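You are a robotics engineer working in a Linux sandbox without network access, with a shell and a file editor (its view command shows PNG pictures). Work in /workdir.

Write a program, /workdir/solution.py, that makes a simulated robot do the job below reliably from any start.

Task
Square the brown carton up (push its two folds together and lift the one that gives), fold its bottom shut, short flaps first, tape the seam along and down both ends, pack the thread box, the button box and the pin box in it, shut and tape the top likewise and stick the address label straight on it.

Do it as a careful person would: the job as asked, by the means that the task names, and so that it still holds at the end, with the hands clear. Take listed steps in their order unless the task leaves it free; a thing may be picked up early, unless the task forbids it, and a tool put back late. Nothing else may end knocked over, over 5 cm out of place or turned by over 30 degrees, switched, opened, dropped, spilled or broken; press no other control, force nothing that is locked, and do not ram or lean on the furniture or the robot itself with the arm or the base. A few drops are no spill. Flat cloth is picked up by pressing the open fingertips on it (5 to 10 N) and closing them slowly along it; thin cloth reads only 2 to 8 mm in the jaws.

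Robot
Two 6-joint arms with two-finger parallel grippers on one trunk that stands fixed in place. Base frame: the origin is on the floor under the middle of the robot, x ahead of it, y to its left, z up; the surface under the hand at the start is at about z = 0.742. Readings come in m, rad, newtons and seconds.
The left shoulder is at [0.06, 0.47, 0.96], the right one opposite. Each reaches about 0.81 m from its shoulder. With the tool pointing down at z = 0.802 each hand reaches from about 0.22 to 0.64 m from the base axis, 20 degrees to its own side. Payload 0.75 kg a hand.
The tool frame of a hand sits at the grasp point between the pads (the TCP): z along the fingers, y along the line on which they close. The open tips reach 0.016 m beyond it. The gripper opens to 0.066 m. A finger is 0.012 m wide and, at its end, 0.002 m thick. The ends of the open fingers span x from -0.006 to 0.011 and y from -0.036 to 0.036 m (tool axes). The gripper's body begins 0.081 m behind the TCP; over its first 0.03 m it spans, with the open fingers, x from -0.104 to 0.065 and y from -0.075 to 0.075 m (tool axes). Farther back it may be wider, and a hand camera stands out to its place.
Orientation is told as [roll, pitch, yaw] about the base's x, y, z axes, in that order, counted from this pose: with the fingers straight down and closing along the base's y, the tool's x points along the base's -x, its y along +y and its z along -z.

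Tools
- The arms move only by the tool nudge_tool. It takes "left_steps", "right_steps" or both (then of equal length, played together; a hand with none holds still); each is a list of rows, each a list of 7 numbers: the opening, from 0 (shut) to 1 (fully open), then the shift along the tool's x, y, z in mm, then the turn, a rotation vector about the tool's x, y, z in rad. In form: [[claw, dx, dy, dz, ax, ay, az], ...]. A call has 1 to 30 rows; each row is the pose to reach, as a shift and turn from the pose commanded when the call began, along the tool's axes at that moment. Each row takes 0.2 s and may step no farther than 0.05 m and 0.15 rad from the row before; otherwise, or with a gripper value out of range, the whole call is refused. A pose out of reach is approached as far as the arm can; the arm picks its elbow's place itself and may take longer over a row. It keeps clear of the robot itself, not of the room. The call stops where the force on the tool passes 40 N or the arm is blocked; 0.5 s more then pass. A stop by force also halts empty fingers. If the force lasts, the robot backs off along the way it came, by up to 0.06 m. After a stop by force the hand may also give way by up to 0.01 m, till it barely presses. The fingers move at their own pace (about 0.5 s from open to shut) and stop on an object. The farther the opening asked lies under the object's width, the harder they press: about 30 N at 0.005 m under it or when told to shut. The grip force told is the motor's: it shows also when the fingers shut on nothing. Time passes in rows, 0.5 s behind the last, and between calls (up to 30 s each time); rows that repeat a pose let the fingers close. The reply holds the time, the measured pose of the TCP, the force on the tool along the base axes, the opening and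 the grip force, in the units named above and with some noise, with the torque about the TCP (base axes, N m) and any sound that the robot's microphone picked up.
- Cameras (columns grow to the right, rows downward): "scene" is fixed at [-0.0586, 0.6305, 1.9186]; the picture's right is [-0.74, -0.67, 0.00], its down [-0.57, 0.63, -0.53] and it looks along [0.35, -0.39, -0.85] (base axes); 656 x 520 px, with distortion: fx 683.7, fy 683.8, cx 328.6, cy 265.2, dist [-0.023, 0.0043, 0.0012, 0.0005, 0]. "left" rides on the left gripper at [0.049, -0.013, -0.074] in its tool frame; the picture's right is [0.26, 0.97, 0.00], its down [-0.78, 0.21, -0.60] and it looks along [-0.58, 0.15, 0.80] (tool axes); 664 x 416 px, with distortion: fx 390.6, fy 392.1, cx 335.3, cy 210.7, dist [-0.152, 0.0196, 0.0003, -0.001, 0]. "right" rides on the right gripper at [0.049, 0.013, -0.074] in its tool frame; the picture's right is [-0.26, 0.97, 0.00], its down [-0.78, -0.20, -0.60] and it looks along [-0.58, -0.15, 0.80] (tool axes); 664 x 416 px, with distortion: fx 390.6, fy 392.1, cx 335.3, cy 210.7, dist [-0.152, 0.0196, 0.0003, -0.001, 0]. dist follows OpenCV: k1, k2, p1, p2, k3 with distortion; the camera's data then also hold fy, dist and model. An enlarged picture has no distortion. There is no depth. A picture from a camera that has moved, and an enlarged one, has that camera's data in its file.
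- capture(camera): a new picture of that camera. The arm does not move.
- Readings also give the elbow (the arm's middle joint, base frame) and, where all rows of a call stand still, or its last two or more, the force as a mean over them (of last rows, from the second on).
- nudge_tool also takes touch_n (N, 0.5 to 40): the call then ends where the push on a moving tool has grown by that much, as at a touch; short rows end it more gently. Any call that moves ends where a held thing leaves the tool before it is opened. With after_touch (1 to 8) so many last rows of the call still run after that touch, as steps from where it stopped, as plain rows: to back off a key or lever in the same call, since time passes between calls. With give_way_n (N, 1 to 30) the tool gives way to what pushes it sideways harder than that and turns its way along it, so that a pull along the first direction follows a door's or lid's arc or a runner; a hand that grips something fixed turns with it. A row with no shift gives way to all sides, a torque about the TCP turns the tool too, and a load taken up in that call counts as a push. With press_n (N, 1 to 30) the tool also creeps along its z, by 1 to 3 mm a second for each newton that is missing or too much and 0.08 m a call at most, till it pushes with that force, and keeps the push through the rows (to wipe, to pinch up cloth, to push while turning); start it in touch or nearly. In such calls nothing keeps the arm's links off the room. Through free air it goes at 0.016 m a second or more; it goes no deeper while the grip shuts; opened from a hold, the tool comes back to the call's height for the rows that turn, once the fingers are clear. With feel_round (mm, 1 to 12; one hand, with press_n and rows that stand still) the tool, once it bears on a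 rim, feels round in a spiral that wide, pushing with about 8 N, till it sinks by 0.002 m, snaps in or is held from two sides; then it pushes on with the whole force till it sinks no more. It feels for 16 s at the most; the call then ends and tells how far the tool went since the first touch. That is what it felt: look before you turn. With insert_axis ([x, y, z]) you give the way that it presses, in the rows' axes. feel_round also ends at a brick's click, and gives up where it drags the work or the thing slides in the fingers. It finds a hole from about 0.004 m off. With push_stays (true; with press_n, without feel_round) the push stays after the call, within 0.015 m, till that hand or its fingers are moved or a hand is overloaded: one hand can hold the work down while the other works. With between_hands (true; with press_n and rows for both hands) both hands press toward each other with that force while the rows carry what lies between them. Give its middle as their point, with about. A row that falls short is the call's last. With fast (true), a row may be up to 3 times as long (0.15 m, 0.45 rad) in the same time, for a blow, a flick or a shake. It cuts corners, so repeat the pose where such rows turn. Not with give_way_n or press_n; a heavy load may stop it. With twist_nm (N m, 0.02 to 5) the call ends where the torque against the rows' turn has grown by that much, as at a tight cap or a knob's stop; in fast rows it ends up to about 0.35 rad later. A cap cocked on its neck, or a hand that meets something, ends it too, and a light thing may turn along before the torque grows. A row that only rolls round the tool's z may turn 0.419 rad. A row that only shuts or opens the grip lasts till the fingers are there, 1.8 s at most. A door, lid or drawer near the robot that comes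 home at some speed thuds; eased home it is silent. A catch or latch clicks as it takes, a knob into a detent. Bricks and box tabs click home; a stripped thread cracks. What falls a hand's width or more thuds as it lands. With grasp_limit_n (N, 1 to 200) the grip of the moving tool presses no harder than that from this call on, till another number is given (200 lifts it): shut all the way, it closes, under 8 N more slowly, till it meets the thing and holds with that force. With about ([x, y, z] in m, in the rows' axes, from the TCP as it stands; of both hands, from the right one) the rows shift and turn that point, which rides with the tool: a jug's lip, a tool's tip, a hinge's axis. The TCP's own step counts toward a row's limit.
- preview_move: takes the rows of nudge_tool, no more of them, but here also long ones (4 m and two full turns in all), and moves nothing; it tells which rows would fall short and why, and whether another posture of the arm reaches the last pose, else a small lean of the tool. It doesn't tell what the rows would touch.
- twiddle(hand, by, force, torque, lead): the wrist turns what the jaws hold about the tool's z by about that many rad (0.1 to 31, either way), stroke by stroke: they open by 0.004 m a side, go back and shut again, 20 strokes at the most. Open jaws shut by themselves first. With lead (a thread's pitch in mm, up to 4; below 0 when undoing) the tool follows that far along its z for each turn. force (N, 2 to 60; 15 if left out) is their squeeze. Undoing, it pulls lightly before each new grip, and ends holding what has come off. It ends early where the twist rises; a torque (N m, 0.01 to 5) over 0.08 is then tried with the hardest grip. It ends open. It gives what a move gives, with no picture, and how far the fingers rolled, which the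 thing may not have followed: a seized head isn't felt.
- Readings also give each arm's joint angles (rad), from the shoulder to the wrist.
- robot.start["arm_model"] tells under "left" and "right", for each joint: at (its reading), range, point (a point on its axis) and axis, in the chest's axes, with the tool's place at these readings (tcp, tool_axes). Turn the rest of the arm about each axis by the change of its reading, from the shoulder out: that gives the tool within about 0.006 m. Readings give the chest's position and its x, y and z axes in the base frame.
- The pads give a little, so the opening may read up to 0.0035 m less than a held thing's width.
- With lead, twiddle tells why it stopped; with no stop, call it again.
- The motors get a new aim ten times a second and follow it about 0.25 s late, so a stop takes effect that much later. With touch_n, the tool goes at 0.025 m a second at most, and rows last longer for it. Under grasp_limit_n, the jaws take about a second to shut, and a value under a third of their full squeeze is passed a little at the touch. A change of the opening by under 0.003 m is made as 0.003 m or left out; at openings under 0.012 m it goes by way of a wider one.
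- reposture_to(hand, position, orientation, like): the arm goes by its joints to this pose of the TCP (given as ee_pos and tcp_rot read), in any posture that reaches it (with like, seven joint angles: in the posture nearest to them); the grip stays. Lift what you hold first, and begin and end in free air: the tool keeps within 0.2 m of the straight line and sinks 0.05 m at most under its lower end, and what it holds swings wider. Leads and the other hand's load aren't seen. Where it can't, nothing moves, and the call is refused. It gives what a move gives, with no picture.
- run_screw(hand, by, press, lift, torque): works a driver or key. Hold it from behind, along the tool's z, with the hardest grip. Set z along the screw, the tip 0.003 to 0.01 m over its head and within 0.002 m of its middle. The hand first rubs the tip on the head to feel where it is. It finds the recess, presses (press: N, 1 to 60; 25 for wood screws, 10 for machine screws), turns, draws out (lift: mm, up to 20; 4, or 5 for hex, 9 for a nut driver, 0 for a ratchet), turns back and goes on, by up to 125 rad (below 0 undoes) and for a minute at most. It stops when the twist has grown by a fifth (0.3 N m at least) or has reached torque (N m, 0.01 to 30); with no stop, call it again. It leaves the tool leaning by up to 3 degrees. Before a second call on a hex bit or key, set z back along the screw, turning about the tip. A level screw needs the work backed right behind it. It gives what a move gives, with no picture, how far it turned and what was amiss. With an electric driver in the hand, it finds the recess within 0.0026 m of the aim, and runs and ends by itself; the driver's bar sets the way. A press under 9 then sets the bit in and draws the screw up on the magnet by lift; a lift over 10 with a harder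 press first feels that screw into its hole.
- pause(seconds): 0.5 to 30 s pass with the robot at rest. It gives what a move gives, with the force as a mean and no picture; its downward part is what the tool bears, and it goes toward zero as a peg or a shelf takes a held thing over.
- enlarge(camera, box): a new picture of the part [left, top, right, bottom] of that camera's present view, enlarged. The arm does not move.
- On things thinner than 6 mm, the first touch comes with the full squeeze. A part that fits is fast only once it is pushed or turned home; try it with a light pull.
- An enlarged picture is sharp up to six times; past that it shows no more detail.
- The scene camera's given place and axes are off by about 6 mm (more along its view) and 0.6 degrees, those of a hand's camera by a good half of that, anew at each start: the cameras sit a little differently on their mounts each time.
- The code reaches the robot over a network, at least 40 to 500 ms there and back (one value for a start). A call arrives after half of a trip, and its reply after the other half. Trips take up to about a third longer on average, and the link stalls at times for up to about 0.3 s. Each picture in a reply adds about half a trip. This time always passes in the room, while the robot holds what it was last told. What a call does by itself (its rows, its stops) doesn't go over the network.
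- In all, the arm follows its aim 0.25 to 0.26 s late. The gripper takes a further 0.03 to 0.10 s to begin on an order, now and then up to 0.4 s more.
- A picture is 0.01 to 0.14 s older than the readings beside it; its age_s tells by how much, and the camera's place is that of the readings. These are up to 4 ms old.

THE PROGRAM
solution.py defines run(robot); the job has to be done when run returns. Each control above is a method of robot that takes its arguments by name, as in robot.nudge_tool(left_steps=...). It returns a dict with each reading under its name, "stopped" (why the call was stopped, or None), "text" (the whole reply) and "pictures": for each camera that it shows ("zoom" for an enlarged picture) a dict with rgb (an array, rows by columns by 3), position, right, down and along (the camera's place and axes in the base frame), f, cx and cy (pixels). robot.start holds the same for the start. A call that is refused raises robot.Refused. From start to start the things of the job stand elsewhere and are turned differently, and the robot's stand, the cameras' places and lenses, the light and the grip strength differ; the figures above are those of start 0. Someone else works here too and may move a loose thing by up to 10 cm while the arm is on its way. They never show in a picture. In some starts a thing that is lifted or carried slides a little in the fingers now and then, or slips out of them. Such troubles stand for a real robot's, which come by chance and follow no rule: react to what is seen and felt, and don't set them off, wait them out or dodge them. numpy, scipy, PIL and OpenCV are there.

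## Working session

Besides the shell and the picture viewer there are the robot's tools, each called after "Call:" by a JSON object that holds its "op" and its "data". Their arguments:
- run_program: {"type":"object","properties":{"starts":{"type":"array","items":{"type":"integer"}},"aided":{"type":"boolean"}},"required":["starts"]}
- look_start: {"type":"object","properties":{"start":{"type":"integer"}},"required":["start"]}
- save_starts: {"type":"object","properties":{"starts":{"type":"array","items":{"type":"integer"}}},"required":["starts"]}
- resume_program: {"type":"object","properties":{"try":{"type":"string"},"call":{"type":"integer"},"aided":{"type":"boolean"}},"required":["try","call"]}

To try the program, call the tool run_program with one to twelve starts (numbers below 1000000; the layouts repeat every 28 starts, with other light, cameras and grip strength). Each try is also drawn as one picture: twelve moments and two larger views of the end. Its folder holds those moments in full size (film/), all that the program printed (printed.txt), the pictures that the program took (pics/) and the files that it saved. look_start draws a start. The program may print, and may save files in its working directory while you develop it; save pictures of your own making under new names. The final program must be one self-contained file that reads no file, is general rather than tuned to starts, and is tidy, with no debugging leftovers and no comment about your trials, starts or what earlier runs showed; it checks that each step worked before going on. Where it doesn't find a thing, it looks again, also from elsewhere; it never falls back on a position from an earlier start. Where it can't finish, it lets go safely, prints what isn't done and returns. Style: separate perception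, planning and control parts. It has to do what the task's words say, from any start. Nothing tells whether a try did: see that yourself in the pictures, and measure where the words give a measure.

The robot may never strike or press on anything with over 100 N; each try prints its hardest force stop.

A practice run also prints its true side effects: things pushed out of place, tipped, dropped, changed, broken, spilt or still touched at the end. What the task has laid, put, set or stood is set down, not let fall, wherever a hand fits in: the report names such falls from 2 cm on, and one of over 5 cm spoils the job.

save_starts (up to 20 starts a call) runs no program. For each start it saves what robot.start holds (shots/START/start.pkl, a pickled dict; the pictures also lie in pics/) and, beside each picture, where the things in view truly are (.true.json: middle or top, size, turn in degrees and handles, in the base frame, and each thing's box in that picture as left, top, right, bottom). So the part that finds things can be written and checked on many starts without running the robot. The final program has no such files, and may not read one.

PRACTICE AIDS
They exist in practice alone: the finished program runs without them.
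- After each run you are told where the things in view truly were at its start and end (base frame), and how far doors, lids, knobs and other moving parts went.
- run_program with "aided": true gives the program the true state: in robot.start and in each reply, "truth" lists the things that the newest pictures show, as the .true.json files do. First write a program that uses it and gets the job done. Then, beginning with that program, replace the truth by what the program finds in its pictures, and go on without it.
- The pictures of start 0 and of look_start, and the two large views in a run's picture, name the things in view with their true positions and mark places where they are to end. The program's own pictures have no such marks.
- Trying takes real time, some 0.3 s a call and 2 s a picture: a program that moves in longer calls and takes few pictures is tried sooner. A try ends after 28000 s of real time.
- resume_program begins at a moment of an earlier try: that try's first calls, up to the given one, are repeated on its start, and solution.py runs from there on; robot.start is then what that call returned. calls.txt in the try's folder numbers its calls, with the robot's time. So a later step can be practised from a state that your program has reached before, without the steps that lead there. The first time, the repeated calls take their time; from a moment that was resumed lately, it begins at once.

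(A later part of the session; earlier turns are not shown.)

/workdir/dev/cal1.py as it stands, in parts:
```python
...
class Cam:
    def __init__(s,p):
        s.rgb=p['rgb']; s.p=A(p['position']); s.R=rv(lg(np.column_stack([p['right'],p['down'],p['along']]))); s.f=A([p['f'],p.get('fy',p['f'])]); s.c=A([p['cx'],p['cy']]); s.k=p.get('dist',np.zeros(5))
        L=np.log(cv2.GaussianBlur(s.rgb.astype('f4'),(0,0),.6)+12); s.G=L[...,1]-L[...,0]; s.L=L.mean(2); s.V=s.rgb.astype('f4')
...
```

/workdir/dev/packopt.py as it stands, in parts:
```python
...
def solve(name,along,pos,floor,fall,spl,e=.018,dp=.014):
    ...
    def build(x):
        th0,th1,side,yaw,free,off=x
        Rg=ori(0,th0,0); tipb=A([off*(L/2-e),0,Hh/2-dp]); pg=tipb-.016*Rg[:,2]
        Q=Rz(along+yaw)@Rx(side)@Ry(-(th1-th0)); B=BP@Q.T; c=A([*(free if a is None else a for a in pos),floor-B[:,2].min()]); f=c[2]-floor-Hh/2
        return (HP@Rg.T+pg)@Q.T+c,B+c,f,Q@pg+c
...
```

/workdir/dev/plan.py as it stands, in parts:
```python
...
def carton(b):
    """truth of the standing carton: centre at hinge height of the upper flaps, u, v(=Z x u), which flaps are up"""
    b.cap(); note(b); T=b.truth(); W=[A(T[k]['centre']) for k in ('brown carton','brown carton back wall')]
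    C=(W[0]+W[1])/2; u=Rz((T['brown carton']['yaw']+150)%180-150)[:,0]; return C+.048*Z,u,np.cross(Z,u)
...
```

View /workdir/view/a.png

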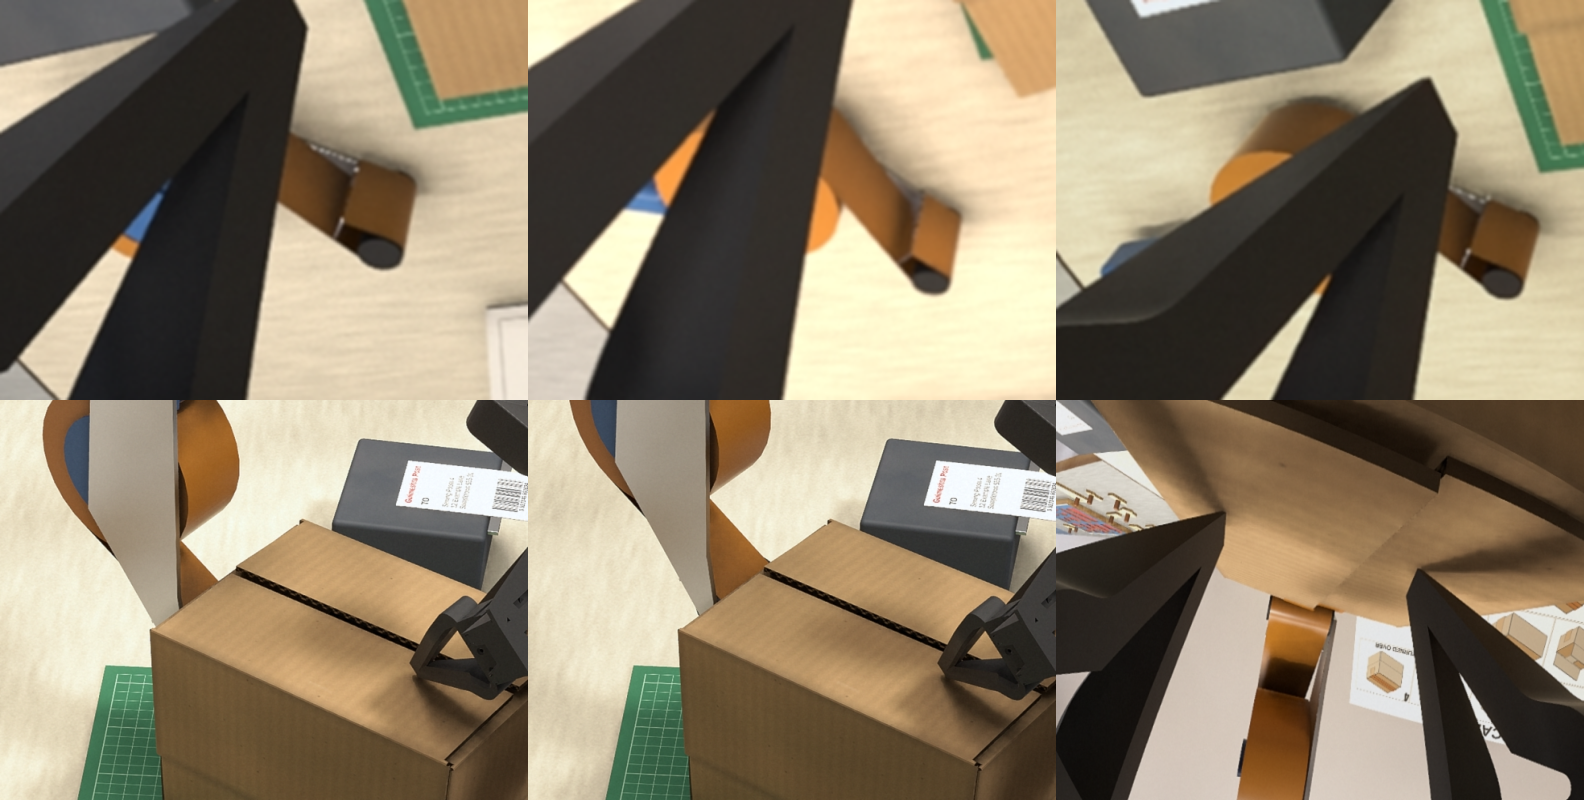

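```bash
cd /workdir; python3 - <<'E'
import pickle,json,numpy as np
np.set_printoptions(precision=1,suppress=True,linewidth=200)
for f in ('runs/036_start15/stand.truth','runs/048_start15/flipped.truth'):
    T={t['name']:t for t in pickle.load(open(f,'rb'))}; c=T['brown carton']; print(c)
    a=np.radians(c['yaw']); M=np.array([[np.cos(a),np.sin(a),0],[-np.sin(a),np.cos(a),0],[0,0,1]])
    for n,t in T.items():
        if 'pivot' in t: print(n[13:],M@(np.array(t['centre'])-c['centre'])*1000,M@(np.array(t['pivot'])-c['centre'])*1000,t['now'],t.get('size'))
T={t['name']:t for t in json.load(open('shots/0/pics/000_scene.true.json'))['things']}
for k in ('label feeder','address label','thread box','button box','pin box'): print(T.get(k))
T={t['name']:t for t in json.load(open('shots/0/pics/000_right.true.json'))['things']}; print(T['blue tape gun'])
E
```

```text
{'name': 'brown carton', 'centre': [0.378, -0.075, 0.861], 'size': [0.2, 0.096, 0.004], 'yaw': -31.0, 'tilt': 90, 'foot_top_z': [0.813, 0.909]}
back bottom flap [ 25.8 141.5  84. ] [ 25.8 141.5  48. ] 0.0 None
left bottom flap [-88.5  71.6  80. ] [-88.5  71.6  44. ] 0.0 None
right bottom flap [115.2  70.4  80. ] [114.3  69.9  44. ] -0.1 None
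front bottom flap [ 0.  0. 84.] [ 0.  0. 48.] 0.0 None
back wall [ 25.8 141.5   0. ] [126.  139.9   0. ] 100.6 None
left wall [-88.5  71.6   0. ] [-74.5 139.6   0. ] 79.4 None
right wall [114.7  71.2   0. ] [100.3   1.9   0. ] 79.4 None
back top flap [ 25.8 141.5 -84. ] [ 25.8 141.5 -48. ] 0.1 None
left top flap [-88.5  71.6 -80. ] [-88.5  71.6 -44. ] 0.0 None
right top flap [114.3  69.9 -80. ] [114.3  69.9 -44. ] -0.0 None
front top flap [  0.3   1.4 -84. ] [  0.   0. -48.] 1.4 None
{'name': 'brown carton', 'centre': [0.49, -0.015, 0.792], 'size': [0.2, 0.096, 0.004], 'yaw': -102.0, 'tilt': 90, 'foot_top_z': [0.744, 0.84]}
left wall [-101.3  -71.6    0. ] [ -98.7 -141.6    0. ] 88.9 None
right wall [102.3 -72.3   0. ] [99.7 -2.3  0. ] 88.9 None
right top flap [102.3 -72.3  80. ] [102.3 -72.3  44. ] -0.0 None
left top flap [-101.3  -71.6   80. ] [-101.3  -71.6   44. ] 0.0 None
left bottom flap [-65.6 -71.2 -44. ] [-101.3  -71.6  -44. ] 89.9 None
right bottom flap [ 66.6 -72.7 -44. ] [102.3 -72.3 -44. ] 89.9 None
back wall [   1.9 -143.7    0. ] [ 101.7 -141.9    0. ] 91.1 None
front top flap [ 0.2 -1.  84. ] [ 0.  0. 48.] 1.2 None
back top flap [   1.7 -142.8   84. ] [   1.9 -143.7   48. ] 1.4 None
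back bottom flap [   1.5 -108.   -48. ] [   1.9 -143.7  -48. ] 90.3 None
front bottom flap [ -0.5 -35.9 -48. ] [  0.   0. -48.] 90.2 None
{'name': 'label feeder', 'centre': [0.376, -0.24, 0.777], 'size': [0.12, 0.118, 0.075], 'yaw': -90.0, 'tilt': 0, 'foot_top_z': [0.74, 0.815], 'box': [411, 124, 492, 203]}
{'name': 'address label', 'centre': [0.343, -0.24, 0.815], 'size': [0.062, 0.1, 0.0], 'yaw': -90.0, 'tilt': 0, 'foot_top_z': [0.814, 0.816], 'box': [440, 140, 496, 183]}
{'name': 'thread box', 'centre': [0.337, 0.288, 0.758], 'size': [0.105, 0.052, 0.034], 'yaw': 83.0, 'tilt': 1, 'foot_top_z': [0.74, 0.776], 'box': [278, 317, 324, 356]}
{'name': 'button box', 'centre': [0.541, 0.365, 0.756], 'size': [0.082, 0.048, 0.032], 'yaw': -105.0, 'tilt': 0, 'foot_top_z': [0.74, 0.772], 'box': [164, 301, 198, 331]}
{'name': 'pin box', 'centre': [0.332, 0.458, 0.753], 'size': [0.072, 0.044, 0.026], 'yaw': 19.0, 'tilt': 0, 'foot_top_z': [0.74, 0.766], 'box': [203, 395, 252, 438]}
{'name': 'blue tape gun', 'centre': [0.552, -0.306, 0.769], 'size': [0.307, 0.125, 0.058], 'yaw': 93.0, 'tilt': 0, 'foot_top_z': [0.74, 0.798], 'handles': [[0.574, -0.399, 0.769]], 'box': [130, 242, 284, 313]}
```

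```bash
mkdir -p /workdir/src && cd /workdir/src && cat > 10_geometry.py <<'E'
"""Squares up a flat carton, shuts and tapes its bottom, packs it, shuts, tapes and labels it.

The file has five parts: geometry and the model of the arms, perception (pictures to the places
of things), planning (places to hand paths), control (hand paths to calls of the robot) and the
job itself, in which every step is looked at and repeated until it has worked.
Lengths are in metres, forces in newtons and angles in degrees, save joint angles and rotation
vectors, which are in radians.
"""
import itertools
from typing import NamedTuple

import cv2
import numpy as np
from scipy.optimize import least_squares
from scipy.spatial.transform import Rotation

# ======================================================================================
# Geometry
# ======================================================================================

X, Y, Z = np.eye(3)
ZERO = np.zeros(3)
LEVEL = np.eye(3)
DOWN = np.diag([-1.0, 1.0, -1.0])


class Trouble(Exception):
    """A step did not go as it should."""


def vec(*parts):
    return np.array(parts, float)


def norm(v):
    return np.linalg.norm(v, axis=-1)


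def unit(v):
    return v / np.maximum(norm(v), 1e-12)[..., None]


def dot(a, b):
    return np.einsum("...i,...i->...", a, b)


def turned(R, v):
    return np.einsum("...ij,...j->...i", R, v)


def rot(vector):
    return cv2.Rodrigues(np.asarray(vector, float))[0]


def rotvec(R):
    return Rotation.from_matrix(R).as_rotvec()


def about(axis, angle):
    """Rotations by angles in radians about the coordinate axis with this index."""
    i, j = (axis + 1) % 3, (axis + 2) % 3
    R = np.zeros(np.shape(angle) + (3, 3))
    R[..., axis, axis] = 1
    R[..., i, i] = R[..., j, j] = np.cos(angle)
    R[..., j, i] = np.sin(angle)
    R[..., i, j] = -R[..., j, i]
    return R


def turn(axis, degrees):
    return rot(np.radians(degrees) * axis)


def heading(v):
    return np.degrees(np.arctan2(v[1], v[0]))


def slope(v):
    return np.degrees(np.arcsin(np.clip(v[2] / norm(v), -1, 1)))


def blend(a, b, degrees):
    """The direction that lies so many degrees from a toward b, which is square to a."""
    return np.cos(np.radians(degrees)) * a + np.sin(np.radians(degrees)) * b


def bearing(degrees):
    return blend(X, Y, degrees)


def wrap(angle, period=360.0):
    return (angle + period / 2) % period - period / 2


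def axes_from(z, y):
    z = unit(z)
    y = unit(y - z * (y @ z))
    return np.column_stack([np.cross(y, z), y, z])


def aimed(toward, tilt, roll=0.0):
    """Tool axes that lean from straight down by tilt, the tips toward a heading."""
    return turn(Z, toward) @ turn(Y, -tilt) @ DOWN @ turn(Z, roll)


def ramp(x, start, end):
    return np.clip((x - start) / (end - start), 0, 1)


class Block(NamedTuple):
    """An obstacle."""
    centre: np.ndarray
    half: np.ndarray
    axes: np.ndarray = LEVEL

    def distance(self, points):
        beyond = np.abs((points - self.centre) @ self.axes) - self.half
        return norm(np.maximum(beyond, 0)) + np.minimum(beyond.max(-1), 0)


class Goal(NamedTuple):
    """A pose of a hand with its opening and the force it is to exert; None keeps what is."""
    p: np.ndarray = None
    R: np.ndarray = None
    grip: float = None
    push: np.ndarray = None

    def by(self, shift=ZERO, **changes):
        return self._replace(p=self.p + shift, **changes)
E
cat > 20_arm.py <<'E'
# ======================================================================================
# Model of the arms
# ======================================================================================

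SIDES = LEFT, RIGHT = "left", "right"
OTHER = {LEFT: RIGHT, RIGHT: LEFT}
SHOULDER = {LEFT: vec(0.06, 0.47, 0.96), RIGHT: vec(0.06, -0.47, 0.96)}
UPPER_ARM, FOREARM, HAND_LENGTH, UPPER_ARM_BEND = 0.3058, 0.3, 0.2, 0.196
JOINT_LOW = vec(-1.9, -1.815, 0.1, -3.05, -1.83, -3.05)
JOINT_HIGH = vec(1.9, 1.2217, 3.1, 3.05, 2.199, 3.05)
JOINT_WEIGHT = vec(0.5, 0.5, 0.4, 0.2, 0.25, 0.12)
JOINT_STIFFNESS = vec(75, 380, 400, 65, 170, 30)
JOINT_FRICTION = vec(0.003, 0.013, 0.007, 0.004, 0.005, 0.007)
NEUTRAL = vec(0, 0, 1.5, 0, 1, 0)
TIP = 0.016
JAW = 0.066
CAMERA_PLACE = {LEFT: vec(0.049, -0.013, -0.074), RIGHT: vec(0.049, 0.013, -0.074)}
CAMERA_AXES = {LEFT: axes_from(vec(-0.58, 0.15, 0.8), vec(-0.78, 0.21, -0.6)),
               RIGHT: axes_from(vec(-0.58, -0.15, 0.8), vec(-0.78, -0.2, -0.6))}


class Chain:
    """Where the links of an arm are at joint angles q, of shape (..., 6)."""

    def __init__(self, side, q):
        self.side = side
        self.base = about(2, q[..., 0])
        self.fore = self.base @ about(1, q[..., 1] + q[..., 2])
        self.rolled = self.fore @ about(2, q[..., 3])
        self.R = self.rolled @ about(1, q[..., 4]) @ about(2, q[..., 5])
        upper = self.base @ about(1, q[..., 1] + UPPER_ARM_BEND)
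        self.elbow = SHOULDER[side] + UPPER_ARM * upper[..., 2]
        self.wrist = self.elbow + FOREARM * self.fore[..., 2]
        self.p = self.wrist + HAND_LENGTH * self.R[..., 2]
        self.shoulder = np.broadcast_to(SHOULDER[side], self.p.shape)

    def torques(self, point, force):
        """Joint torques that a force at a point of the hand amounts to."""
        axes = (self.base[..., 2], self.base[..., 1], self.base[..., 1], self.fore[..., 2],
                self.rolled[..., 1], self.R[..., 2])
        pivots = (self.shoulder, self.shoulder, self.elbow, self.wrist, self.wrist, self.wrist)
        return np.stack([dot(a, np.cross(point - o, force)) for a, o in zip(axes, pivots)], -1)

    def weight_torques(self, load, load_centre):
        masses = ((0.79, self.shoulder + 0.69 * (self.elbow - self.shoulder), 2),
                  (0.73, self.elbow + 0.62 * (self.wrist - self.elbow), 4),
                  (0.705, self.wrist + self.R @ vec(-0.008, 0, 0.1), 6),
                  (load, self.p + self.R @ load_centre, 6))
        return sum(self.torques(centre, -9.81 * mass * Z) * (np.arange(6) < joints)
                   for mass, centre, joints in masses)

    def balls(self, grip, cargo=None):
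        """Centres and radii of balls that cover the hand, what it carries and the forearm."""
        hand = hand_balls(self.side, grip)
        if cargo is not None:
            hand = np.vstack([hand, cargo])
        along = np.linspace(0, 0.85, 7)[:, None]
        forearm = self.elbow[..., None, :] + along * (self.wrist - self.elbow)[..., None, :]
        centres = self.p[..., None, :] + hand[:, :3] @ np.swapaxes(self.R, -1, -2)
        return np.concatenate([centres, forearm], -2), np.r_[hand[:, 3], np.full(7, 0.036)]


def hand_balls(side, grip):
    finger = ((0.003, 0.001, 0.011, 0.006), (0.002, 0.003, -0.002, 0.01),
              (0.002, 0.005, -0.018, 0.014), (0.001, 0.008, -0.038, 0.02),
              (0.0, 0.008, -0.06, 0.024))
    return np.array(
        [(x, sign * (JAW / 2 * grip + y), z, r) for sign in (-1, 1) for x, y, z, r in finger]
        + [(x, y, -0.093, 0.019) for x in (-0.016, 0.017) for y in np.linspace(-0.062, 0.062, 5)]
        + [(0.05, CAMERA_PLACE[side][1], -0.082, 0.019), (-0.096, 0, -0.116, 0.031),
           (-0.056, 0, -0.11, 0.025)]
        + [(0, 0, z, 0.042) for z in (-0.135, -0.168, -0.2)])


def posture(side, p, R):
    """Joint angles for tool poses, with the wrist bent forward; NaN where out of reach."""
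    wrist = p - HAND_LENGTH * R[..., 2] - SHOULDER[side]
    azimuth = np.arctan2(wrist[..., 1], wrist[..., 0])
    out, up, span = norm(wrist[..., :2]), wrist[..., 2], norm(wrist)
    cosine = (UPPER_ARM ** 2 + span ** 2 - FOREARM ** 2) / (2 * UPPER_ARM * span)
    upper = np.arctan2(out, up) - np.arccos(np.where(np.abs(cosine) < 1, cosine, np.nan))
    fore = np.arctan2(out - UPPER_ARM * np.sin(upper), up - UPPER_ARM * np.cos(upper))
    M = np.swapaxes(about(2, azimuth) @ about(1, fore), -1, -2) @ R
    return np.stack([azimuth, upper - UPPER_ARM_BEND, fore - upper + UPPER_ARM_BEND,
                     np.arctan2(M[..., 1, 2], M[..., 0, 2]),
                     np.arccos(np.clip(M[..., 2, 2], -1, 1)),
                     np.arctan2(M[..., 2, 1], -M[..., 2, 0])], -1)


def nearest_form(q, near):
    """Of the joint angles that give the same tool pose as q, those nearest to near."""
    flipped = q * vec(1, 1, 1, 1, -1, 1) + vec(0, 0, 0, np.pi, 0, np.pi)
    a, b = wrap(q - near, 2 * np.pi), wrap(flipped - near, 2 * np.pi)
    return near + np.where((np.abs(b).sum(-1) < np.abs(a).sum(-1))[..., None], b, a)


def joint_path(side, p, R, start=None):
    """Unbroken joint angles for the poses along the last leading axis of p and R."""
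    q = posture(side, p, R)
    previous = q[..., 0, :] if start is None else start
    for i in range(q.shape[-2]):
        previous = q[..., i, :] = nearest_form(q[..., i, :], previous)
    return q


def joint_room(q):
    """Distance in radians from the nearest joint limit; negative where out of reach."""
    return np.nan_to_num(np.minimum(q - JOINT_LOW, JOINT_HIGH - q).min(-1), nan=-1.0)


def joint_distance(a, b):
    return norm((a - b) * JOINT_WEIGHT)


def tips_at(point, R, grip=None, push=None):
    return Goal(point - TIP * R[:, 2], R, grip, push)


def within_reach(side, point, R, offset=TIP * Z, reach=0.583):
    """Leans R about the tool point at offset, which lies at point, until the arm reaches."""
    for _ in range(60):
        back = -R @ (offset + HAND_LENGTH * Z)
        wrist = point + back - SHOULDER[side]
        if norm(wrist) <= reach:
            break
        R = rot(0.015 * unit(np.cross(wrist, back))) @ R
    return R
E
cd /workdir; python3 - <<'E'
import pickle,numpy as np,cv2
D=pickle.load(open('runs/058_start15/data.pkl','rb'))
for d in D[::4]:
    p=d['pic']; im=p['rgb'].astype('f4'); L=np.log(im+8); l=L.mean(2); b=L[...,2]-L[...,0]
    m=(l>np.percentile(l,60))&(b>-.36)&(b<-.05)
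    print(d['h'],np.median(im[m],0),np.round(np.median(b[m]),2),int(im.mean()),np.percentile(im.max(2),95),end=' | ')
E
```

```text
left [251. 236. 204.] -0.17 133 255.0 | left [242. 231. 202.] -0.17 131 248.0 | left [220. 208. 181.] -0.19 131 233.0 | left [212. 202. 183.] -0.14 109 221.0 | left [217. 202. 172.] -0.21 132 241.0 | left [250. 244. 218.] -0.14 136 253.0 | left [225. 216. 190.] -0.15 132 233.0 | left [248. 241. 216.] -0.14 121 253.0 | right [255. 246. 209.] -0.19 130 255.0 | right [254. 239. 200.] -0.23 127 255.0 | right [253. 233. 197.] -0.2 138 255.0 | right [250. 230. 193.] -0.25 132 255.0 | right [254. 247. 209.] -0.19 153 255.0 | right [252. 232. 194.] -0.25 142 255.0 | right [247. 227. 190.] -0.25 143 255.0 | right [254. 246. 206.] -0.19 129 255.0 | scene [225. 214. 186.] -0.18 148 240.0 | zoom [213. 201. 175.] -0.18 150 224.0 | 
```

```bash
cd /workdir/src && cat > 30_vision.py <<'E'
# ======================================================================================
# Perception: pictures, and the fitting of shapes to them
# ======================================================================================

class View:
    """A picture with the place of its camera, and the colour of each pixel by name.

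    Colours are judged against that of the table. Dark pixels near the given balls are taken
    for the robot and count neither for nor against a fit.
    """

    def __init__(self, picture, balls, table_colour=None, pose=None):
        self.position, self.axes = pose or camera_pose(picture)
        self.focal = vec(picture["f"], picture.get("fy", picture["f"]))
        self.centre = vec(picture["cx"], picture["cy"])
        self.lens = picture["dist"] if picture.get("dist") is not None else np.zeros(5)
        self.rgb = cv2.GaussianBlur(picture["rgb"].astype(np.float32), (0, 0), 0.8)
        self.size = np.array(self.rgb.shape[1::-1])
        logs = np.log(self.rgb + 8)
        self.table_colour = self._table_colour(logs) if table_colour is None else table_colour
        red, green, blue = np.moveaxis(logs - self.table_colour.astype(np.float32), -1, 0)
        clipped = self.rgb[..., 0] > 248
        red = np.where(clipped, np.maximum(red, (green - 0.42 * blue) / 0.58), red)
        self.light = (red + green + blue) / 3
        self.warmth = red - blue
        self.hue = green - red + 0.42 * self.warmth
        self.hidden = self._robot_pixels(*balls)
        self._colours = {}

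    def _table_colour(self, logs):
        x, y = np.meshgrid(np.linspace(0.33, 0.6, 40), np.linspace(-0.55, 0.55, 120))
        pixels = self.project(np.stack([x, y, np.full_like(x, TABLE_Z)], -1).reshape(-1, 3))
        pixels = pixels[self.shows(pixels)].astype(int)
        samples = logs[pixels[:, 1], pixels[:, 0]] if len(pixels) > 200 else logs.reshape(-1, 3)
        light = samples.sum(1)
        return np.median(samples[light >= np.percentile(light, 75)], 0)

    def _robot_pixels(self, centres, radii):
        near = np.zeros(self.light.shape, np.uint8)
        depths = self.depth(centres)
        for pixel, depth, radius in zip(self.project(centres), depths, radii):
            if depth > 0.01:
                size = self.focal[0] * (radius + 0.012) / depth
                cv2.circle(near, tuple(int(v) for v in pixel), int(size), 1, -1)
        grey = (self.light < -0.45) & (self.warmth < -0.08) | (self.light < -1.1) & (
            self.warmth < 0.3)
        robot = (near & grey & (np.abs(self.hue) < 0.15) & (self.warmth > -0.5)).astype(np.uint8)
        robot = cv2.morphologyEx(robot, cv2.MORPH_OPEN, np.ones((3, 3), np.uint8))
        return cv2.dilate(robot, np.ones((5, 5), np.uint8)).astype(np.float32)

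    def colour(self, name):
        """How surely each pixel has this colour, from 0 to 1."""
        if name not in self._colours:
            sure = COLOURS[name](self.light, self.warmth, self.hue)
            self._colours[name] = sure.astype(np.float32)
        return self._colours[name]

    def depth(self, points):
        return (points - self.position) @ self.axes[:, 2]

    def project(self, points, pose=None):
        position, axes = pose or (self.position, self.axes)
        local = (points - position) @ axes
        depth = np.maximum(local[..., 2], 0.002)
        x, y = local[..., 0] / depth, local[..., 1] / depth
        k1, k2, p1, p2, _ = self.lens
        r = np.minimum(x * x + y * y, 2.0)
        scale = 1 + k1 * r + k2 * r * r
        return np.stack([x * scale + 2 * p1 * x * y + p2 * (r + 2 * x * x),
                         y * scale + 2 * p2 * x * y + p1 * (r + 2 * y * y)],
                        -1) * self.focal + self.centre

    def shows(self, pixels):
        return ((pixels > 2) & (pixels < self.size - 3)).all(-1)

    def read(self, image, pixels, outside=0.0):
        """Values of an image at a two-dimensional array of pixel positions."""
        if pixels.size == 0:
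            return np.zeros(pixels.shape[:-1] + image.shape[2:], np.float32)
        return cv2.remap(image, np.clip(pixels, -9, 9000).astype(np.float32), None,
                         cv2.INTER_LINEAR, borderMode=cv2.BORDER_CONSTANT, borderValue=outside)

    def clear(self, pixels):
        return self.read(self.hidden, pixels, 1.0) < 0.1


def camera_pose(picture):
    return (np.array(picture["position"], float),
            axes_from(np.array(picture["along"], float), np.array(picture["down"], float)))


def untinted(hue, width=0.1):
    return ramp(np.abs(hue), width + 0.1, width)


COLOURS = {
    "card": lambda light, warmth, hue: (ramp(warmth, 0.15, 0.27) * ramp(warmth, 1.05, 0.8)
                                        * untinted(hue)),
    "tape": lambda light, warmth, hue: ramp(warmth, 0.55, 0.75) * untinted(hue, 0.17),
    "red": lambda light, warmth, hue: ramp(hue, -0.08, -0.2) * ramp(warmth, -0.05, 0.1),
    "purple": lambda light, warmth, hue: ramp(hue, -0.08, -0.2) * ramp(warmth, 0.05, -0.1),
    "green": lambda light, warmth, hue: ramp(hue, 0.08, 0.2),
    "blue": lambda light, warmth, hue: ramp(warmth, -0.42, -0.58) * untinted(hue, 0.15),
    "white": lambda light, warmth, hue: (ramp(warmth, 0.03, -0.1) * ramp(light, -0.6, -0.35)
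                                         * untinted(hue)),
    "dark": lambda light, warmth, hue: (ramp(light, -0.45, -0.75) * ramp(warmth, 0.1, -0.05)
                                        * ramp(warmth, -0.6, -0.45) * untinted(hue)),
}


class Solid(NamedTuple):
    """A convex prism: a counter-clockwise polygon between two heights."""
    polygon: np.ndarray
    low: float
    high: float
    colour: str


def slab(x, y, z, colour):
    return Solid(np.array([(x[0], y[0]), (x[1], y[0]), (x[1], y[1]), (x[0], y[1])]), *z, colour)


def disc(centre, radius, z, colour, corners=24):
    angles = np.arange(corners) * 2 * np.pi / corners
    radius *= 2 / (1 + np.cos(np.pi / corners))
    return Solid(centre + radius * np.c_[np.cos(angles), np.sin(angles)], *z, colour)


class Shape:
    """Solids with points along their edges; links maps joint angles to the solids' frames."""

    def __init__(self, solids, spacing=0.008, links=None):
        self.solids, self.links = solids, links
        self.colours = np.array([solid.colour for solid in solids])
        faces = max(len(solid.polygon) for solid in solids) + 2
        self.normals = np.zeros((len(solids), faces, 3))
        self.offsets = np.ones((len(solids), faces))
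        rows = []
        for index, solid in enumerate(solids):
            low = np.c_[solid.polygon, np.full(len(solid.polygon), solid.low)]
            high = low + (solid.high - solid.low) * Z
            sides = unit(np.cross(np.roll(low, -1, 0) - low, Z))
            self.normals[index, :len(low) + 2] = np.vstack([sides, Z, -Z])
            self.offsets[index, :len(low) + 2] = np.r_[dot(sides, low), solid.high, -solid.low]
            for i, side in enumerate(sides):
                j = (i + 1) % len(low)
                for a, b, other in ((low[i], low[j], -Z), (high[i], high[j], Z),
                                    (low[i], high[i], sides[i - 1])):
                    count = round(norm(b - a) / spacing)
                    rows += [(index, a + (b - a) * (k + 0.5) / count, unit(b - a), side, other)
                             for k in range(count)]
        self.owner, self.points, self.tangents, self.face_a, self.face_b = map(
            np.array, zip(*rows))


class Thing:
    """A shape at a place, with the angles of its joints."""

    def __init__(self, shape, p, R, joints=()):
        self.shape, self.p, self.R, self.joints = shape, p, R, np.array(joints, float)
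        if shape.links:
            axes, places = shape.links(self.joints)
        else:
            axes, places = np.tile(LEVEL, (len(shape.solids), 1, 1)), np.zeros((1, 3))
        self.axes = R @ axes
        self.places = np.broadcast_to(p + places @ R.T, (len(axes), 3))

    def at(self, p=None, R=None, joints=None):
        return type(self)(self.shape, self.p if p is None else p, self.R if R is None else R,
                          self.joints if joints is None else joints)

    def changed(self, change):
        """Shifted by change[:3], turned by change[3:6] and with change[6:] added to the joints."""
        return self.at(self.p + change[:3], rot(np.radians(change[3:6])) @ self.R,
                       self.joints + change[6:])

    def carried(self, before, after):
        """Where it gets to when a frame that holds it goes from one pose to another."""
        R = after[1] @ before[1].T
        return self.at(after[0] + R @ (self.p - before[0]), R @ self.R)

    def point(self, local):
        return self.p + self.R @ local

    def edge_points(self, indices):
        owner = self.shape.owner[indices]
        return self.places[owner] + turned(self.axes[owner], self.shape.points[indices])

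    def blocks(self):
        blocks = []
        for solid, axes, place in zip(self.shape.solids, self.axes, self.places):
            low, high = np.r_[solid.polygon.min(0), solid.low], np.r_[solid.polygon.max(0),
                                                                      solid.high]
            blocks.append(Block(place + axes @ (low + high) / 2, (high - low) / 2, axes))
        return blocks

    def hit(self, origin, directions):
        """How far each ray goes until it meets the thing, and which solid it meets."""
        normals = self.shape.normals @ np.swapaxes(self.axes, 1, 2)
        gaps = self.shape.offsets - dot(normals, (origin - self.places)[:, None])
        rates = (normals.reshape(-1, 3) @ directions.T).reshape(*gaps.shape, -1)
        times = gaps[..., None] / np.where(rates == 0, 1e-12, rates)
        enter = np.where(rates < 0, times, 0).max(1)
        leave = np.where(rates >= 0, times, np.inf).min(1)
        lengths = np.where(enter < leave, enter, np.inf)
        return lengths.min(0), lengths.argmin(0)


class Outline:
    """The edge points of a thing that a view should show, with their outward normals in it.

    A point is free where another colour lies behind it; elsewhere only shading marks it.
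    """

    def __init__(self, thing, view, others=()):
        shape, axes = thing.shape, thing.axes[thing.shape.owner]
        points = thing.edge_points(slice(None))
        rays = unit(points - view.position)
        a, b = turned(axes, shape.face_a), turned(axes, shape.face_b)
        index = np.flatnonzero((dot(a, rays) * dot(b, rays) < 0) & view.shows(
            view.project(points)) & (view.depth(points) > 0.03))
        points, rays, axes = points[index], rays[index], axes[index]
        across = np.cross(turned(axes, shape.tangents[index]), rays)
        outward = unit(across) * np.sign(dot(across, (a + b)[index]))[:, None]
        distance, colours = norm(points - view.position), shape.colours[shape.owner[index]]
        probes = np.vstack([rays, unit(points + 0.003 * outward - view.position)])
        seen = (points[:, 2] > TABLE_Z - 0.004) & (norm(across) > 0.3)
        nearest, free, flush = np.full(len(index), np.inf), np.ones_like(seen), ~seen
        for body in (thing, *others):
            (ahead, beside), (_, solid) = (np.split(v, 2) for v in body.hit(view.position, probes))
            seen &= (ahead > distance - 0.002) & (beside > distance - 0.02)
            closer = beside < nearest
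            nearest = np.minimum(nearest, beside)
            free = np.where(closer, body.shape.colours[solid] != colours, free)
            level = np.abs(dot(body.axes[solid][:, :, 2], axes[:, :, 2])) > 0.85
            flush = np.where(closer, level & (beside < distance + 0.009), flush)
        keep = seen & (free | ~flush)
        self.view, self.index, self.free = view, index[keep], free[keep]
        self.points, self.colours = points[keep], colours[keep]
        self.pixels = view.project(self.points)
        along = view.project(self.points + 0.001 * np.cross(outward, rays)[keep]) - self.pixels
        step = view.project(self.points + 0.001 * outward[keep]) - self.pixels
        normals = unit(along[:, ::-1] * vec(1, -1))
        self.normals = normals * np.sign(dot(normals, step))[:, None]
        self.scale = 1000 * np.abs(dot(self.normals, step))

    def _profile(self, offsets):
        """Pixels along the normals, and how surely each has its edge point's own colour."""
        pixels = self.pixels[:, None] + offsets[..., None] * self.normals[:, None]
        own = np.zeros(pixels.shape[:2], np.float32)
        for colour in set(self.colours):
            rows = self.colours == colour
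            own[rows] = self.view.read(self.view.colour(colour), pixels[rows])
        return pixels, own

    def evidence(self, width):
        """For each point that is not hidden: whether an edge lies within width, from -1 to 1."""
        pixels, own = self._profile(np.maximum(width * self.scale, 2.0)[:, None] * vec(-1, 1))
        light = self.view.read(self.view.light, pixels)
        shading = own[:, 0] * ramp(np.abs(light[:, 0] - light[:, 1]), 0.03, 0.15)
        value = np.where(self.free, np.maximum(own[:, 0] - own[:, 1], 0.5 * shading
                                               - (own[:, 1] > own[:, 0] + 0.5)), shading)
        return value[self.view.clear(pixels).all(1)]

    def matches(self, reach):
        """The likeliest edge within reach of each point: its pixel and its weight."""
        limits = np.maximum(reach * self.scale, 2.0)
        span = int(min(limits.max(initial=2), 90)) + 4
        steps = np.arange(-span, span + 1.0)
        pixels, own = self._profile(steps[None])
        rgb = self.view.read(self.view.rgb, pixels)
        clear = self.view.clear(pixels)
        change = norm(rgb[:, 2:] - rgb[:, :-2])
        strength = change[:, 2:-2] / (norm(rgb[:, 3:-3]) + 60)
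        inside, outside = own[:, :-6], own[:, 6:]
        likely = np.where(self.free[:, None], np.maximum(inside - outside, 0.15 * inside), inside)
        peak = (change[:, 2:-2] >= change[:, 1:-3]) & (change[:, 2:-2] > change[:, 3:-1])
        offsets = steps[3:-3] / limits[:, None]
        merit = likely * ramp(strength, 0.015, 0.12) * (
            peak & clear[:, :-6] & clear[:, 6:] & (np.abs(offsets) <= 1))
        best = (merit * np.sqrt(strength) * np.exp(-offsets ** 2)).argmax(1)
        rows = np.arange(len(best))
        before, here, after = (change[rows, best + k] for k in (1, 2, 3))
        shift = np.clip((after - before) / np.maximum(4 * here - 2 * before - 2 * after, 1e-6),
                        -0.5, 0.5)
        found = self.pixels + (steps[3:-3][best] + shift)[:, None] * self.normals
        return found, merit[rows, best]


def evidence(thing, views, width, others=()):
    return np.concatenate([Outline(thing, view, others).evidence(width) for view in views])


def score(thing, views, width, others=()):
    return (evidence(thing, views, width, others) - 0.3).sum()


def agreement(thing, views, others=(), least=15):
    """The share of the thing's outline that the views bear out."""
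    values = evidence(thing, views, 0.003, others)
    return values.sum() / max(len(values), least)


def refine(thing, views, spread, others=(), reaches=(0.012, 0.008, 0.005, 0.003, 0.002)):
    """Moves a thing until its outline lies on the edges in the views.

    spread tells for each entry of a change how far the thing may be off; 0 holds it.
    """
    free = np.flatnonzero(spread)
    steps = np.eye(len(spread))[free] * np.asarray(spread)[free, None]
    x = np.zeros(len(free))
    for reach in reaches:
        now = thing.changed(x @ steps)
        outlines = [Outline(now, view, others) for view in views]
        found, weights = zip(*(outline.matches(reach) for outline in outlines))

        def misses(body):
            return np.concatenate([
                dot(o.view.project(body.edge_points(o.index)) - pixels, o.normals) / o.scale
                for o, pixels in zip(outlines, found)]) / (reach / 3)

        start = misses(now)
        slopes = np.array([misses(thing.changed((x + 0.01 * e) @ steps)) - start
                           for e in np.eye(len(x))]).T / 0.01
        move = np.zeros(len(x))
        for _ in range(8):
            trust = 0.5 * np.concatenate(weights) / (1 + (start + slopes @ move) ** 2)
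            move = np.linalg.solve((slopes.T * trust) @ slopes + np.eye(len(x)),
                                   -(slopes.T * trust) @ start - x)
        x = x + move
    return thing.changed(x @ steps)


def sweep(thing, views, entry, amounts, width, others=()):
    """The best of the thing changed in one entry by each of the amounts."""
    change = np.eye(6 + len(thing.joints))[entry]
    return max((thing.changed(amount * change) for amount in amounts),
               key=lambda trial: score(trial, views, width, others))


def sightings(thing, views, region, turns, count=3, cell=0.004):
    """Where in a region of the table the thing may lie, turned by any of turns, best first.

    Each of its colours is mapped as from above and matched with bands along its borders.
    """
    margin, (x0, x1, y0, y1) = 0.24, region
    xs, ys = np.arange(x0 - margin, x1 + margin, cell), np.arange(y0 - margin, y1 + margin, cell)
    half = int(margin / cell)
    tops = [block.centre[2] + np.abs(block.axes[2]) @ block.half for block in thing.blocks()]
    maps = {}
    for colour in set(thing.shape.colours):
        height = np.mean(np.array(tops)[thing.shape.colours == colour])
        grid = np.stack(np.meshgrid(xs, ys, [height], indexing="ij"), -1)[:, :, 0]
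        total, seen = 0.0, 0.5
        for view in views:
            pixels = view.project(grid)
            clear = view.clear(pixels)
            total = total + clear * (view.read(view.colour(colour), pixels) - 0.3)
            seen = seen + clear
        maps[colour] = (total / seen).astype(np.float32)
    found = []
    for angle in turns:
        trial = thing.at(R=turn(Z, angle) @ thing.R)
        plan = np.full((2 * half + 1,) * 2, 255, np.uint8)
        for index in np.argsort(tops):
            solid = trial.shape.solids[index]
            corners = np.vstack([np.c_[solid.polygon, np.full(len(solid.polygon), z)]
                                 for z in (solid.low, solid.high)])
            corners = corners @ trial.axes[index].T + trial.places[index] - trial.p
            hull = cv2.convexHull(np.round(corners[:, 1::-1] / cell + half).astype(np.int32))
            cv2.fillConvexPoly(plan, hull, list(maps).index(solid.colour))
        votes = 0.0
        for number, colour_map in enumerate(maps.values()):
            mask, band = (plan == number).astype(np.uint8), np.ones((9, 9), np.uint8)
            pattern = 2.0 * mask - cv2.erode(mask, band) - cv2.dilate(mask, band)
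            votes = votes + cv2.matchTemplate(colour_map, pattern.astype(np.float32), cv2.TM_CCORR)
        for _ in range(2):
            i, j = np.unravel_index(votes.argmax(), votes.shape)
            found.append((votes[i, j], angle, trial.at(p=vec(xs[i + half], ys[j + half],
                                                             thing.p[2]))))
            votes[max(i - 10, 0):i + 11, max(j - 10, 0):j + 11] = -np.inf
    best = []
    for _, angle, trial in sorted(found, key=lambda entry: -entry[0]):
        if all(norm(trial.p - other.p) > 0.025 or abs(wrap(angle - other_angle)) > 25
               for other_angle, other in best):
            best.append((angle, trial))
    return [trial for _, trial in best[:count]]
E
cat > 35_shapes.py <<'E'
# ======================================================================================
# Perception: the things of the job
# ======================================================================================

TABLE_Z, MAT_Z = 0.74, 0.742
MAT_SHAPE = Shape([slab((-0.145, 0.145), (-0.19, 0.19), (-0.0005, 0), "green")], 0.006)

LENGTH, WIDTH, HEIGHT, FLAP, CARD = 0.2, 0.14, 0.096, 0.0712, 0.0034
SHORT_FLAP_DROP = 0.004
FRONT, FAR_END, BACK, NEAR_END = range(4)
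UPPER, LOWER = 1, 5


def carton_links(joints):
    """Frames of the walls, upper and lower flaps: x along the wall, z out of the carton."""
    side = WIDTH * blend(X, Y, joints[0])
    corners = np.array([ZERO, LENGTH * X, LENGTH * X + side, side]) - LENGTH / 2 * X
    along = unit(np.roll(corners, -1, 0) - corners)
    out = np.cross(along, Z)
    walls = np.stack([along, np.tile(Z, (4, 1)), out], -1)
    middles = (corners + np.roll(corners, -1, 0)) / 2 + CARD / 2 * out
    hinges = (HEIGHT / 2 - SHORT_FLAP_DROP * vec(0, 1, 0, 1))[:, None] * Z
    upper = walls @ about(0, -np.radians(joints[UPPER:UPPER + 4]))
    lower = walls @ about(2, np.pi) @ about(0, -np.radians(joints[LOWER:LOWER + 4]))
    return np.vstack([walls, upper, lower]), np.vstack([middles, middles + hinges,
                                                        middles - hinges])


def carton_shape():
    card = (-CARD / 2, CARD / 2)
    long_wall = slab((-LENGTH / 2, LENGTH / 2), (-HEIGHT / 2, HEIGHT / 2), card, "card")
    low = HEIGHT / 2 - SHORT_FLAP_DROP
    short_wall = slab((-WIDTH / 2, WIDTH / 2), (-low, low), card, "card")
    long_flap = slab((-LENGTH / 2, LENGTH / 2), (0, FLAP), card, "card")
    short_flap = slab((0.004 - WIDTH / 2, WIDTH / 2 - 0.004), (0, FLAP), card, "card")
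    return Shape([long_wall, short_wall] * 2 + [long_flap, short_flap] * 4, 0.01, carton_links)


CARTON_SHAPE = carton_shape()


class Carton(Thing):
    """The carton. Its frame lies on the inside of the front wall: u along it, v into the carton
    and w toward the upper flaps. Its joints are the angle between the walls, then how far each
    upper and each lower flap is folded in."""

    @property
    def u(self):
        return self.R[:, 0]

    @property
    def v(self):
        return self.R[:, 1]

    @property
    def corner_angle(self):
        return self.joints[0]

    @property
    def centre(self):
        return self.p + WIDTH / 2 * blend(self.u, self.v, self.corner_angle)

    @property
    def top(self):
        return self.centre + HEIGHT / 2 * self.R[:, 2]

    def with_joints(self, first, *angles):
        joints = self.joints.copy()
        joints[first:first + len(angles)] = angles
        return self.at(joints=joints)


def lying_carton(x, y, yaw, corner_angle=2.0):
    R = turn(Z, yaw) @ turn(X, 90)
    return Carton(CARTON_SHAPE, vec(x, y, MAT_Z + CARD), R, [corner_angle] + [0] * 8)


def standing_carton(centre, yaw, upper=(0, 0, 0, 0), lower_shut=False):
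    R = turn(Z, yaw)
    height = MAT_Z + HEIGHT / 2 + (CARD / 2 if lower_shut else FLAP)
    p = vec(centre[0], centre[1], height) - WIDTH / 2 * R[:, 1]
    return Carton(CARTON_SHAPE, p, R, [90, *upper] + [90 * lower_shut] * 4)


def box_shape(length, width, height, colour):
    return Shape([slab((-length / 2, length / 2), (-width / 2, width / 2),
                       (-height / 2, height / 2), colour)], 0.005)


BOX_SIZES = {"thread box": vec(0.105, 0.052, 0.034), "button box": vec(0.082, 0.048, 0.032),
             "pin box": vec(0.072, 0.044, 0.026)}
BOX_SHAPES = {name: box_shape(*size, colour)
              for (name, size), colour in zip(BOX_SIZES.items(), ("green", "purple", "red"))}
E
cat > /workdir/dev/build.py <<'E'
"""concatenates src/*.py; 'load()' execs them with true file names"""
import glob,types,sys
def files(): return sorted(glob.glob('/workdir/src/*.py'))
def text(): return '\n\n\n'.join(open(f).read().strip('\n') for f in files())+'\n'
def load(name='sol'):
    m=types.ModuleType(name); sys.modules[name]=m
    for f in files(): exec(compile(open(f).read(),f,'exec'),m.__dict__)
    return m
if __name__=='__main__': open('/workdir/solution.py','w').write(text())
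E
cat > /workdir/dev/vis.py <<'E'
import sys; sys.path.insert(0,'/workdir/dev')
import build,pickle,json,time,glob,os; build.load()
from sol import *
np.set_printoptions(precision=4,suppress=True,linewidth=200)
def draw(view,things,others=(),hid=True):
    im=view.rgb.clip(0,255).astype('u1').copy()
    if hid: im[view.hidden>.5]=im[view.hidden>.5]//2+np.array([0,0,40],'u1')
    for t in things:
        o=Outline(t,view,[x for x in others if x is not t])
        for p,f in zip(o.pixels,o.free): cv2.circle(im,(int(p[0]*16),int(p[1]*16)),22,(255,0,255) if f else (0,255,255),-1,cv2.LINE_AA,4)
    return im
def sheet(ims,cols,w=520,h=None,out='/workdir/view/a.png'):
    h=h or int(w*.72); I=[]
    for im in ims:
        s=min(w/im.shape[1],h/im.shape[0]); x=cv2.resize(im,None,fx=s,fy=s,interpolation=cv2.INTER_AREA); c=np.zeros((h,w,3),'u1'); c[:min(h,x.shape[0]),:min(w,x.shape[1])]=x[:h,:w]; I.append(c)
    I+=[I[0]*0]*(-len(I)%cols); cv2.imwrite(out,np.vstack([np.hstack(I[i:i+cols]) for i in range(0,len(I),cols)])[...,::-1])
E
cd /workdir; cat > /tmp/t1.py <<'E'
import sys; sys.path.insert(0,'/workdir/dev')
from vis import *
def balls(r):
    C=[];Rr=[]
    for h in SIDES:
        q=np.array(r[h+'_joint angles'])[[0,1,3,4,5,6]]*(vec(-1,1,1,-1,1,-1) if h=='left' else 1); c=Chain(h,q); a,b=c.balls(1.); C+=[a,np.linspace(SHOULDER[h]-.1*Z,c.elbow,6)]; Rr+=[b,np.linspace(.11,.06,6)]
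    return np.vstack(C),np.concatenate(Rr)
ims=[]
for n in range(28):
    r=pickle.load(open(f'shots/{n}/start.pkl','rb')); t0=time.time(); v=View(r['pictures']['scene'],balls(r))
    T={t['name']:t for t in json.load(open(f'shots/{n}/pics/000_scene.true.json'))['things']}
    mat=sightings(Thing(MAT_SHAPE,vec(0,0,MAT_Z),LEVEL),[v],(.3,.6,-.15,.15),[-5,0,5])[0]; mat=refine(mat,[v],[.02,.02,0,0,0,3]); t1=time.time()
    cs=[refine(c,[v],[.02,.02,0,0,0,8]+[0]*9) for c in sightings(lying_carton(0,0,0),[v],(.25,.6,-.15,.3),range(0,360,10),4)]; c=max(cs,key=lambda c:score(c,[v],.002)); t=T['brown carton']
    o=f"{n} mat{mat.p[:2].round(3)} {heading(mat.R[:,0]):.1f} {agreement(mat,[v]):.2f} cart{((c.p-t['centre'])[:2]*1000).round()} {wrap(heading(c.u)-t['yaw']):.0f} {agreement(c,[v]):.2f}"; B=[]
    for k,s in BOX_SHAPES.items():
        bs=[refine(b,[v],[.02,.02,0,0,0,10],[mat,c]) for b in sightings(Thing(s,vec(0,0,TABLE_Z+BOX_SIZES[k][2]/2),LEVEL),[v],(.25,.72,.1,.65),range(0,180,15),4)]; b=max(bs,key=lambda b:score(b,[v],.003,[mat,c])); B.append(b)
        o+=f" {k[:3]}{((b.p-T[k]['centre'])[:2]*1000).round()} {wrap(heading(b.R[:,0])-T[k]['yaw'],180):.0f} {agreement(b,[v],[mat,c]):.2f}" if k in T else ' -'
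    print(o,f'{t1-t0:.1f} {time.time()-t1:.1f}'); ims.append(draw(v,[mat,c]+B,[mat,c]+B))
sheet([ims[i] for i in (0,1,7,13,20,26)],3,540,430)
E
python3 /tmp/t1.py
```

```text
0 mat[0.434 0.031] 1.5 0.71 cart[ 22. -22.] -1 0.90 thr[ 200. -117.] 7 0.69 but[18. 43.] 25 0.10 pin[ 18. -12.] -0 0.97 0.1 0.3
1 mat[0.403 0.076] -0.0 0.46 cart[ -4. -32.] 1 0.63 thr[ -9. -19.] 0 0.98 but[ -8. -22.] -1 0.70 pin[ -6. -24.] 1 1.00 0.0 0.3
2 mat[ 0.432 -0.008] 0.9 0.52 cart[21. -9.] 1 0.98 thr[ -26. -214.] -5 0.48 but[16. -4.] 0 0.81 pin[15. -5.] 0 0.94 0.0 0.3
3 mat[0.406 0.053] 0.4 0.70 cart[-6.  1.] 1 0.96 thr[-8.  2.] 1 0.66 but[-7.  6.] 0 0.94 pin[-9.  4.] 1 0.97 0.0 0.3
4 mat[ 0.478 -0.01 ] -0.8 0.60 cart[14. -7.] -1 0.68 thr[ 19. -13.] -1 0.62 but[ 19. -38.] -5 0.75 pin[ 15. -14.] -1 1.00 0.0 0.3
5 mat[0.408 0.053] -0.2 0.38 cart[-6.  4.] 1 0.96 thr[ -73. -257.] 33 0.73 but[195. 190.] 42 0.00 pin[-3.  3.] -0 0.98 0.0 0.3
6 mat[0.411 0.096] -0.2 0.88 cart[-1. -0.] -0 0.92 thr[ 150. -196.] -14 0.74 but[-1. -1.] -0 0.99 pin[-1. -0.] -0 1.00 0.0 0.3
7 mat[0.52  0.056] 0.0 0.62 cart[6. 3.] 0 0.80 thr[ 190. -117.] -65 0.58 but[8. 8.] -1 0.93 pin[4. 8.] 1 0.46 0.0 0.3
8 mat[0.516 0.048] 0.1 0.74 cart[ 3. -5.] 0 0.84 thr[ 2. -3.] 0 0.66 but[ 1. -2.] 0 0.93 pin[ 1. -2.] 0 0.97 0.0 0.3
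9 mat[0.41  0.054] 0.4 1.00 cart[-3.  7.] 0 0.92 thr[ 140. -153.] -20 0.90 but[-10.  -9.] 46 0.43 pin[-22. -18.] -2 0.33 0.0 0.2
10 mat[0.369 0.114] 0.1 0.74 cart[ 7. 14.] -1 0.57 thr[-124. -103.] 68 0.43 but[ 7. 11.] -0 0.98 pin[ 6. 11.] 1 0.88 0.0 0.3
11 mat[0.405 0.056] -0.2 0.81 cart[-7.  5.] -0 0.87 thr[-7.  5.] -0 0.70 but[-7.  6.] 0 0.98 pin[-7.  6.] -0 0.98 0.0 0.3
12 mat[0.365 0.006] 0.2 0.62 cart[2. 6.] -0 0.66 thr[1. 6.] 0 0.71 but[1. 7.] 0 0.78 pin[1. 7.] -0 1.00 0.0 0.2
13 mat[0.419 0.113] -0.7 0.66 cart[ 8. 19.] -1 0.82 thr[ 9. 20.] -1 1.00 but[10. 18.] -0 0.98 pin[ 15. -15.] -11 0.45 0.0 0.2
14 mat[0.417 0.15 ] -0.0 0.71 cart[5. 1.] -0 0.96 thr[ 195. -345.] 85 0.64 but[5. 0.] 1 0.94 pin[20. -8.] 81 0.56 0.0 0.2
15 mat[ 0.454 -0.007] -0.6 0.79 cart[ -8. -11.] -1 0.90 thr[-5. -7.] -1 0.76 but[-5. 14.] 89 0.44 pin[-4. -7.] -0 0.99 0.0 0.2
16 mat[0.411 0.102] -0.2 0.56 cart[  -3. -142.] -180 0.74 thr[-15.  37.] -90 0.45 but[0. 2.] -0 0.93 pin[0. 2.] -0 0.94 0.0 0.2
17 mat[0.425 0.155] -0.2 0.41 cart[   1. -128.] -179 0.87 thr[13. 13.] -0 0.70 but[13. 13.] 1 0.76 pin[14. 12.] -0 0.94 0.0 0.2
18 mat[0.411 0.05 ] 0.2 0.69 cart[  82. -116.] -180 0.81 thr[-4. -2.] -0 0.72 but[-3. -1.] 2 0.84 pin[-3. -3.] -1 0.99 0.0 0.2
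19 mat[0.433 0.069] -0.4 0.53 cart[20. 17.] -1 0.80 thr[  -2. -173.] 41 0.89 but[216. 172.] 75 0.00 pin[  46. -258.] -84 0.00 0.0 0.2
20 mat[0.408 0.057] 0.3 0.66 cart[-3.  3.] 1 0.84 thr[-7. 38.] 1 0.49 but[  4. -16.] 0 0.59 pin[-6.  6.] 1 0.99 0.0 0.3
21 mat[0.516 0.037] -0.4 0.77 cart[  4. -12.] -0 0.81 thr[ -10. -170.] -9 0.88 but[128. -37.] 55 0.00 pin[197.  69.] -54 0.00 0.0 0.3
22 mat[0.422 0.047] -0.3 0.61 cart[ 8. -8.] 0 0.86 thr[ 196. -142.] -74 0.43 but[14. -5.] -1 0.96 pin[10. -2.] -0 0.95 0.0 0.3
23 mat[0.391 0.026] 0.3 0.62 cart[ -21. -118.] -179 0.71 thr[141. -79.] -86 0.23 but[-25.  16.] 1 0.86 pin[-24.  16.] -0 0.97 0.0 0.2
24 mat[0.521 0.06 ] 0.4 0.55 cart[7. 8.] 1 0.83 thr[ -35. -140.] 38 0.71 but[-17.   1.] -88 0.52 pin[ 8. 13.] 1 0.99 0.0 0.3
25 mat[ 0.472 -0.002] 0.5 0.54 cart[ 18. -11.] 1 0.61 thr[ -15. -190.] 7 0.83 but[15.  0.] 0 1.00 pin[12. -2.] 1 0.87 0.0 0.3
26 mat[ 0.413 -0.   ] 0.2 0.72 cart[0. 2.] 0 0.94 thr[ -27. -169.] -9 0.72 but[ -6. -13.] -56 0.45 pin[ 0. -1.] 2 0.98 0.0 0.3
27 mat[0.423 0.05 ] 0.1 0.45 cart[12.  4.] 0 0.91 thr[13.  8.] -0 0.90 but[15.  9.] -0 0.86 pin[10.  8.] 0 0.98 0.0 0.3
```

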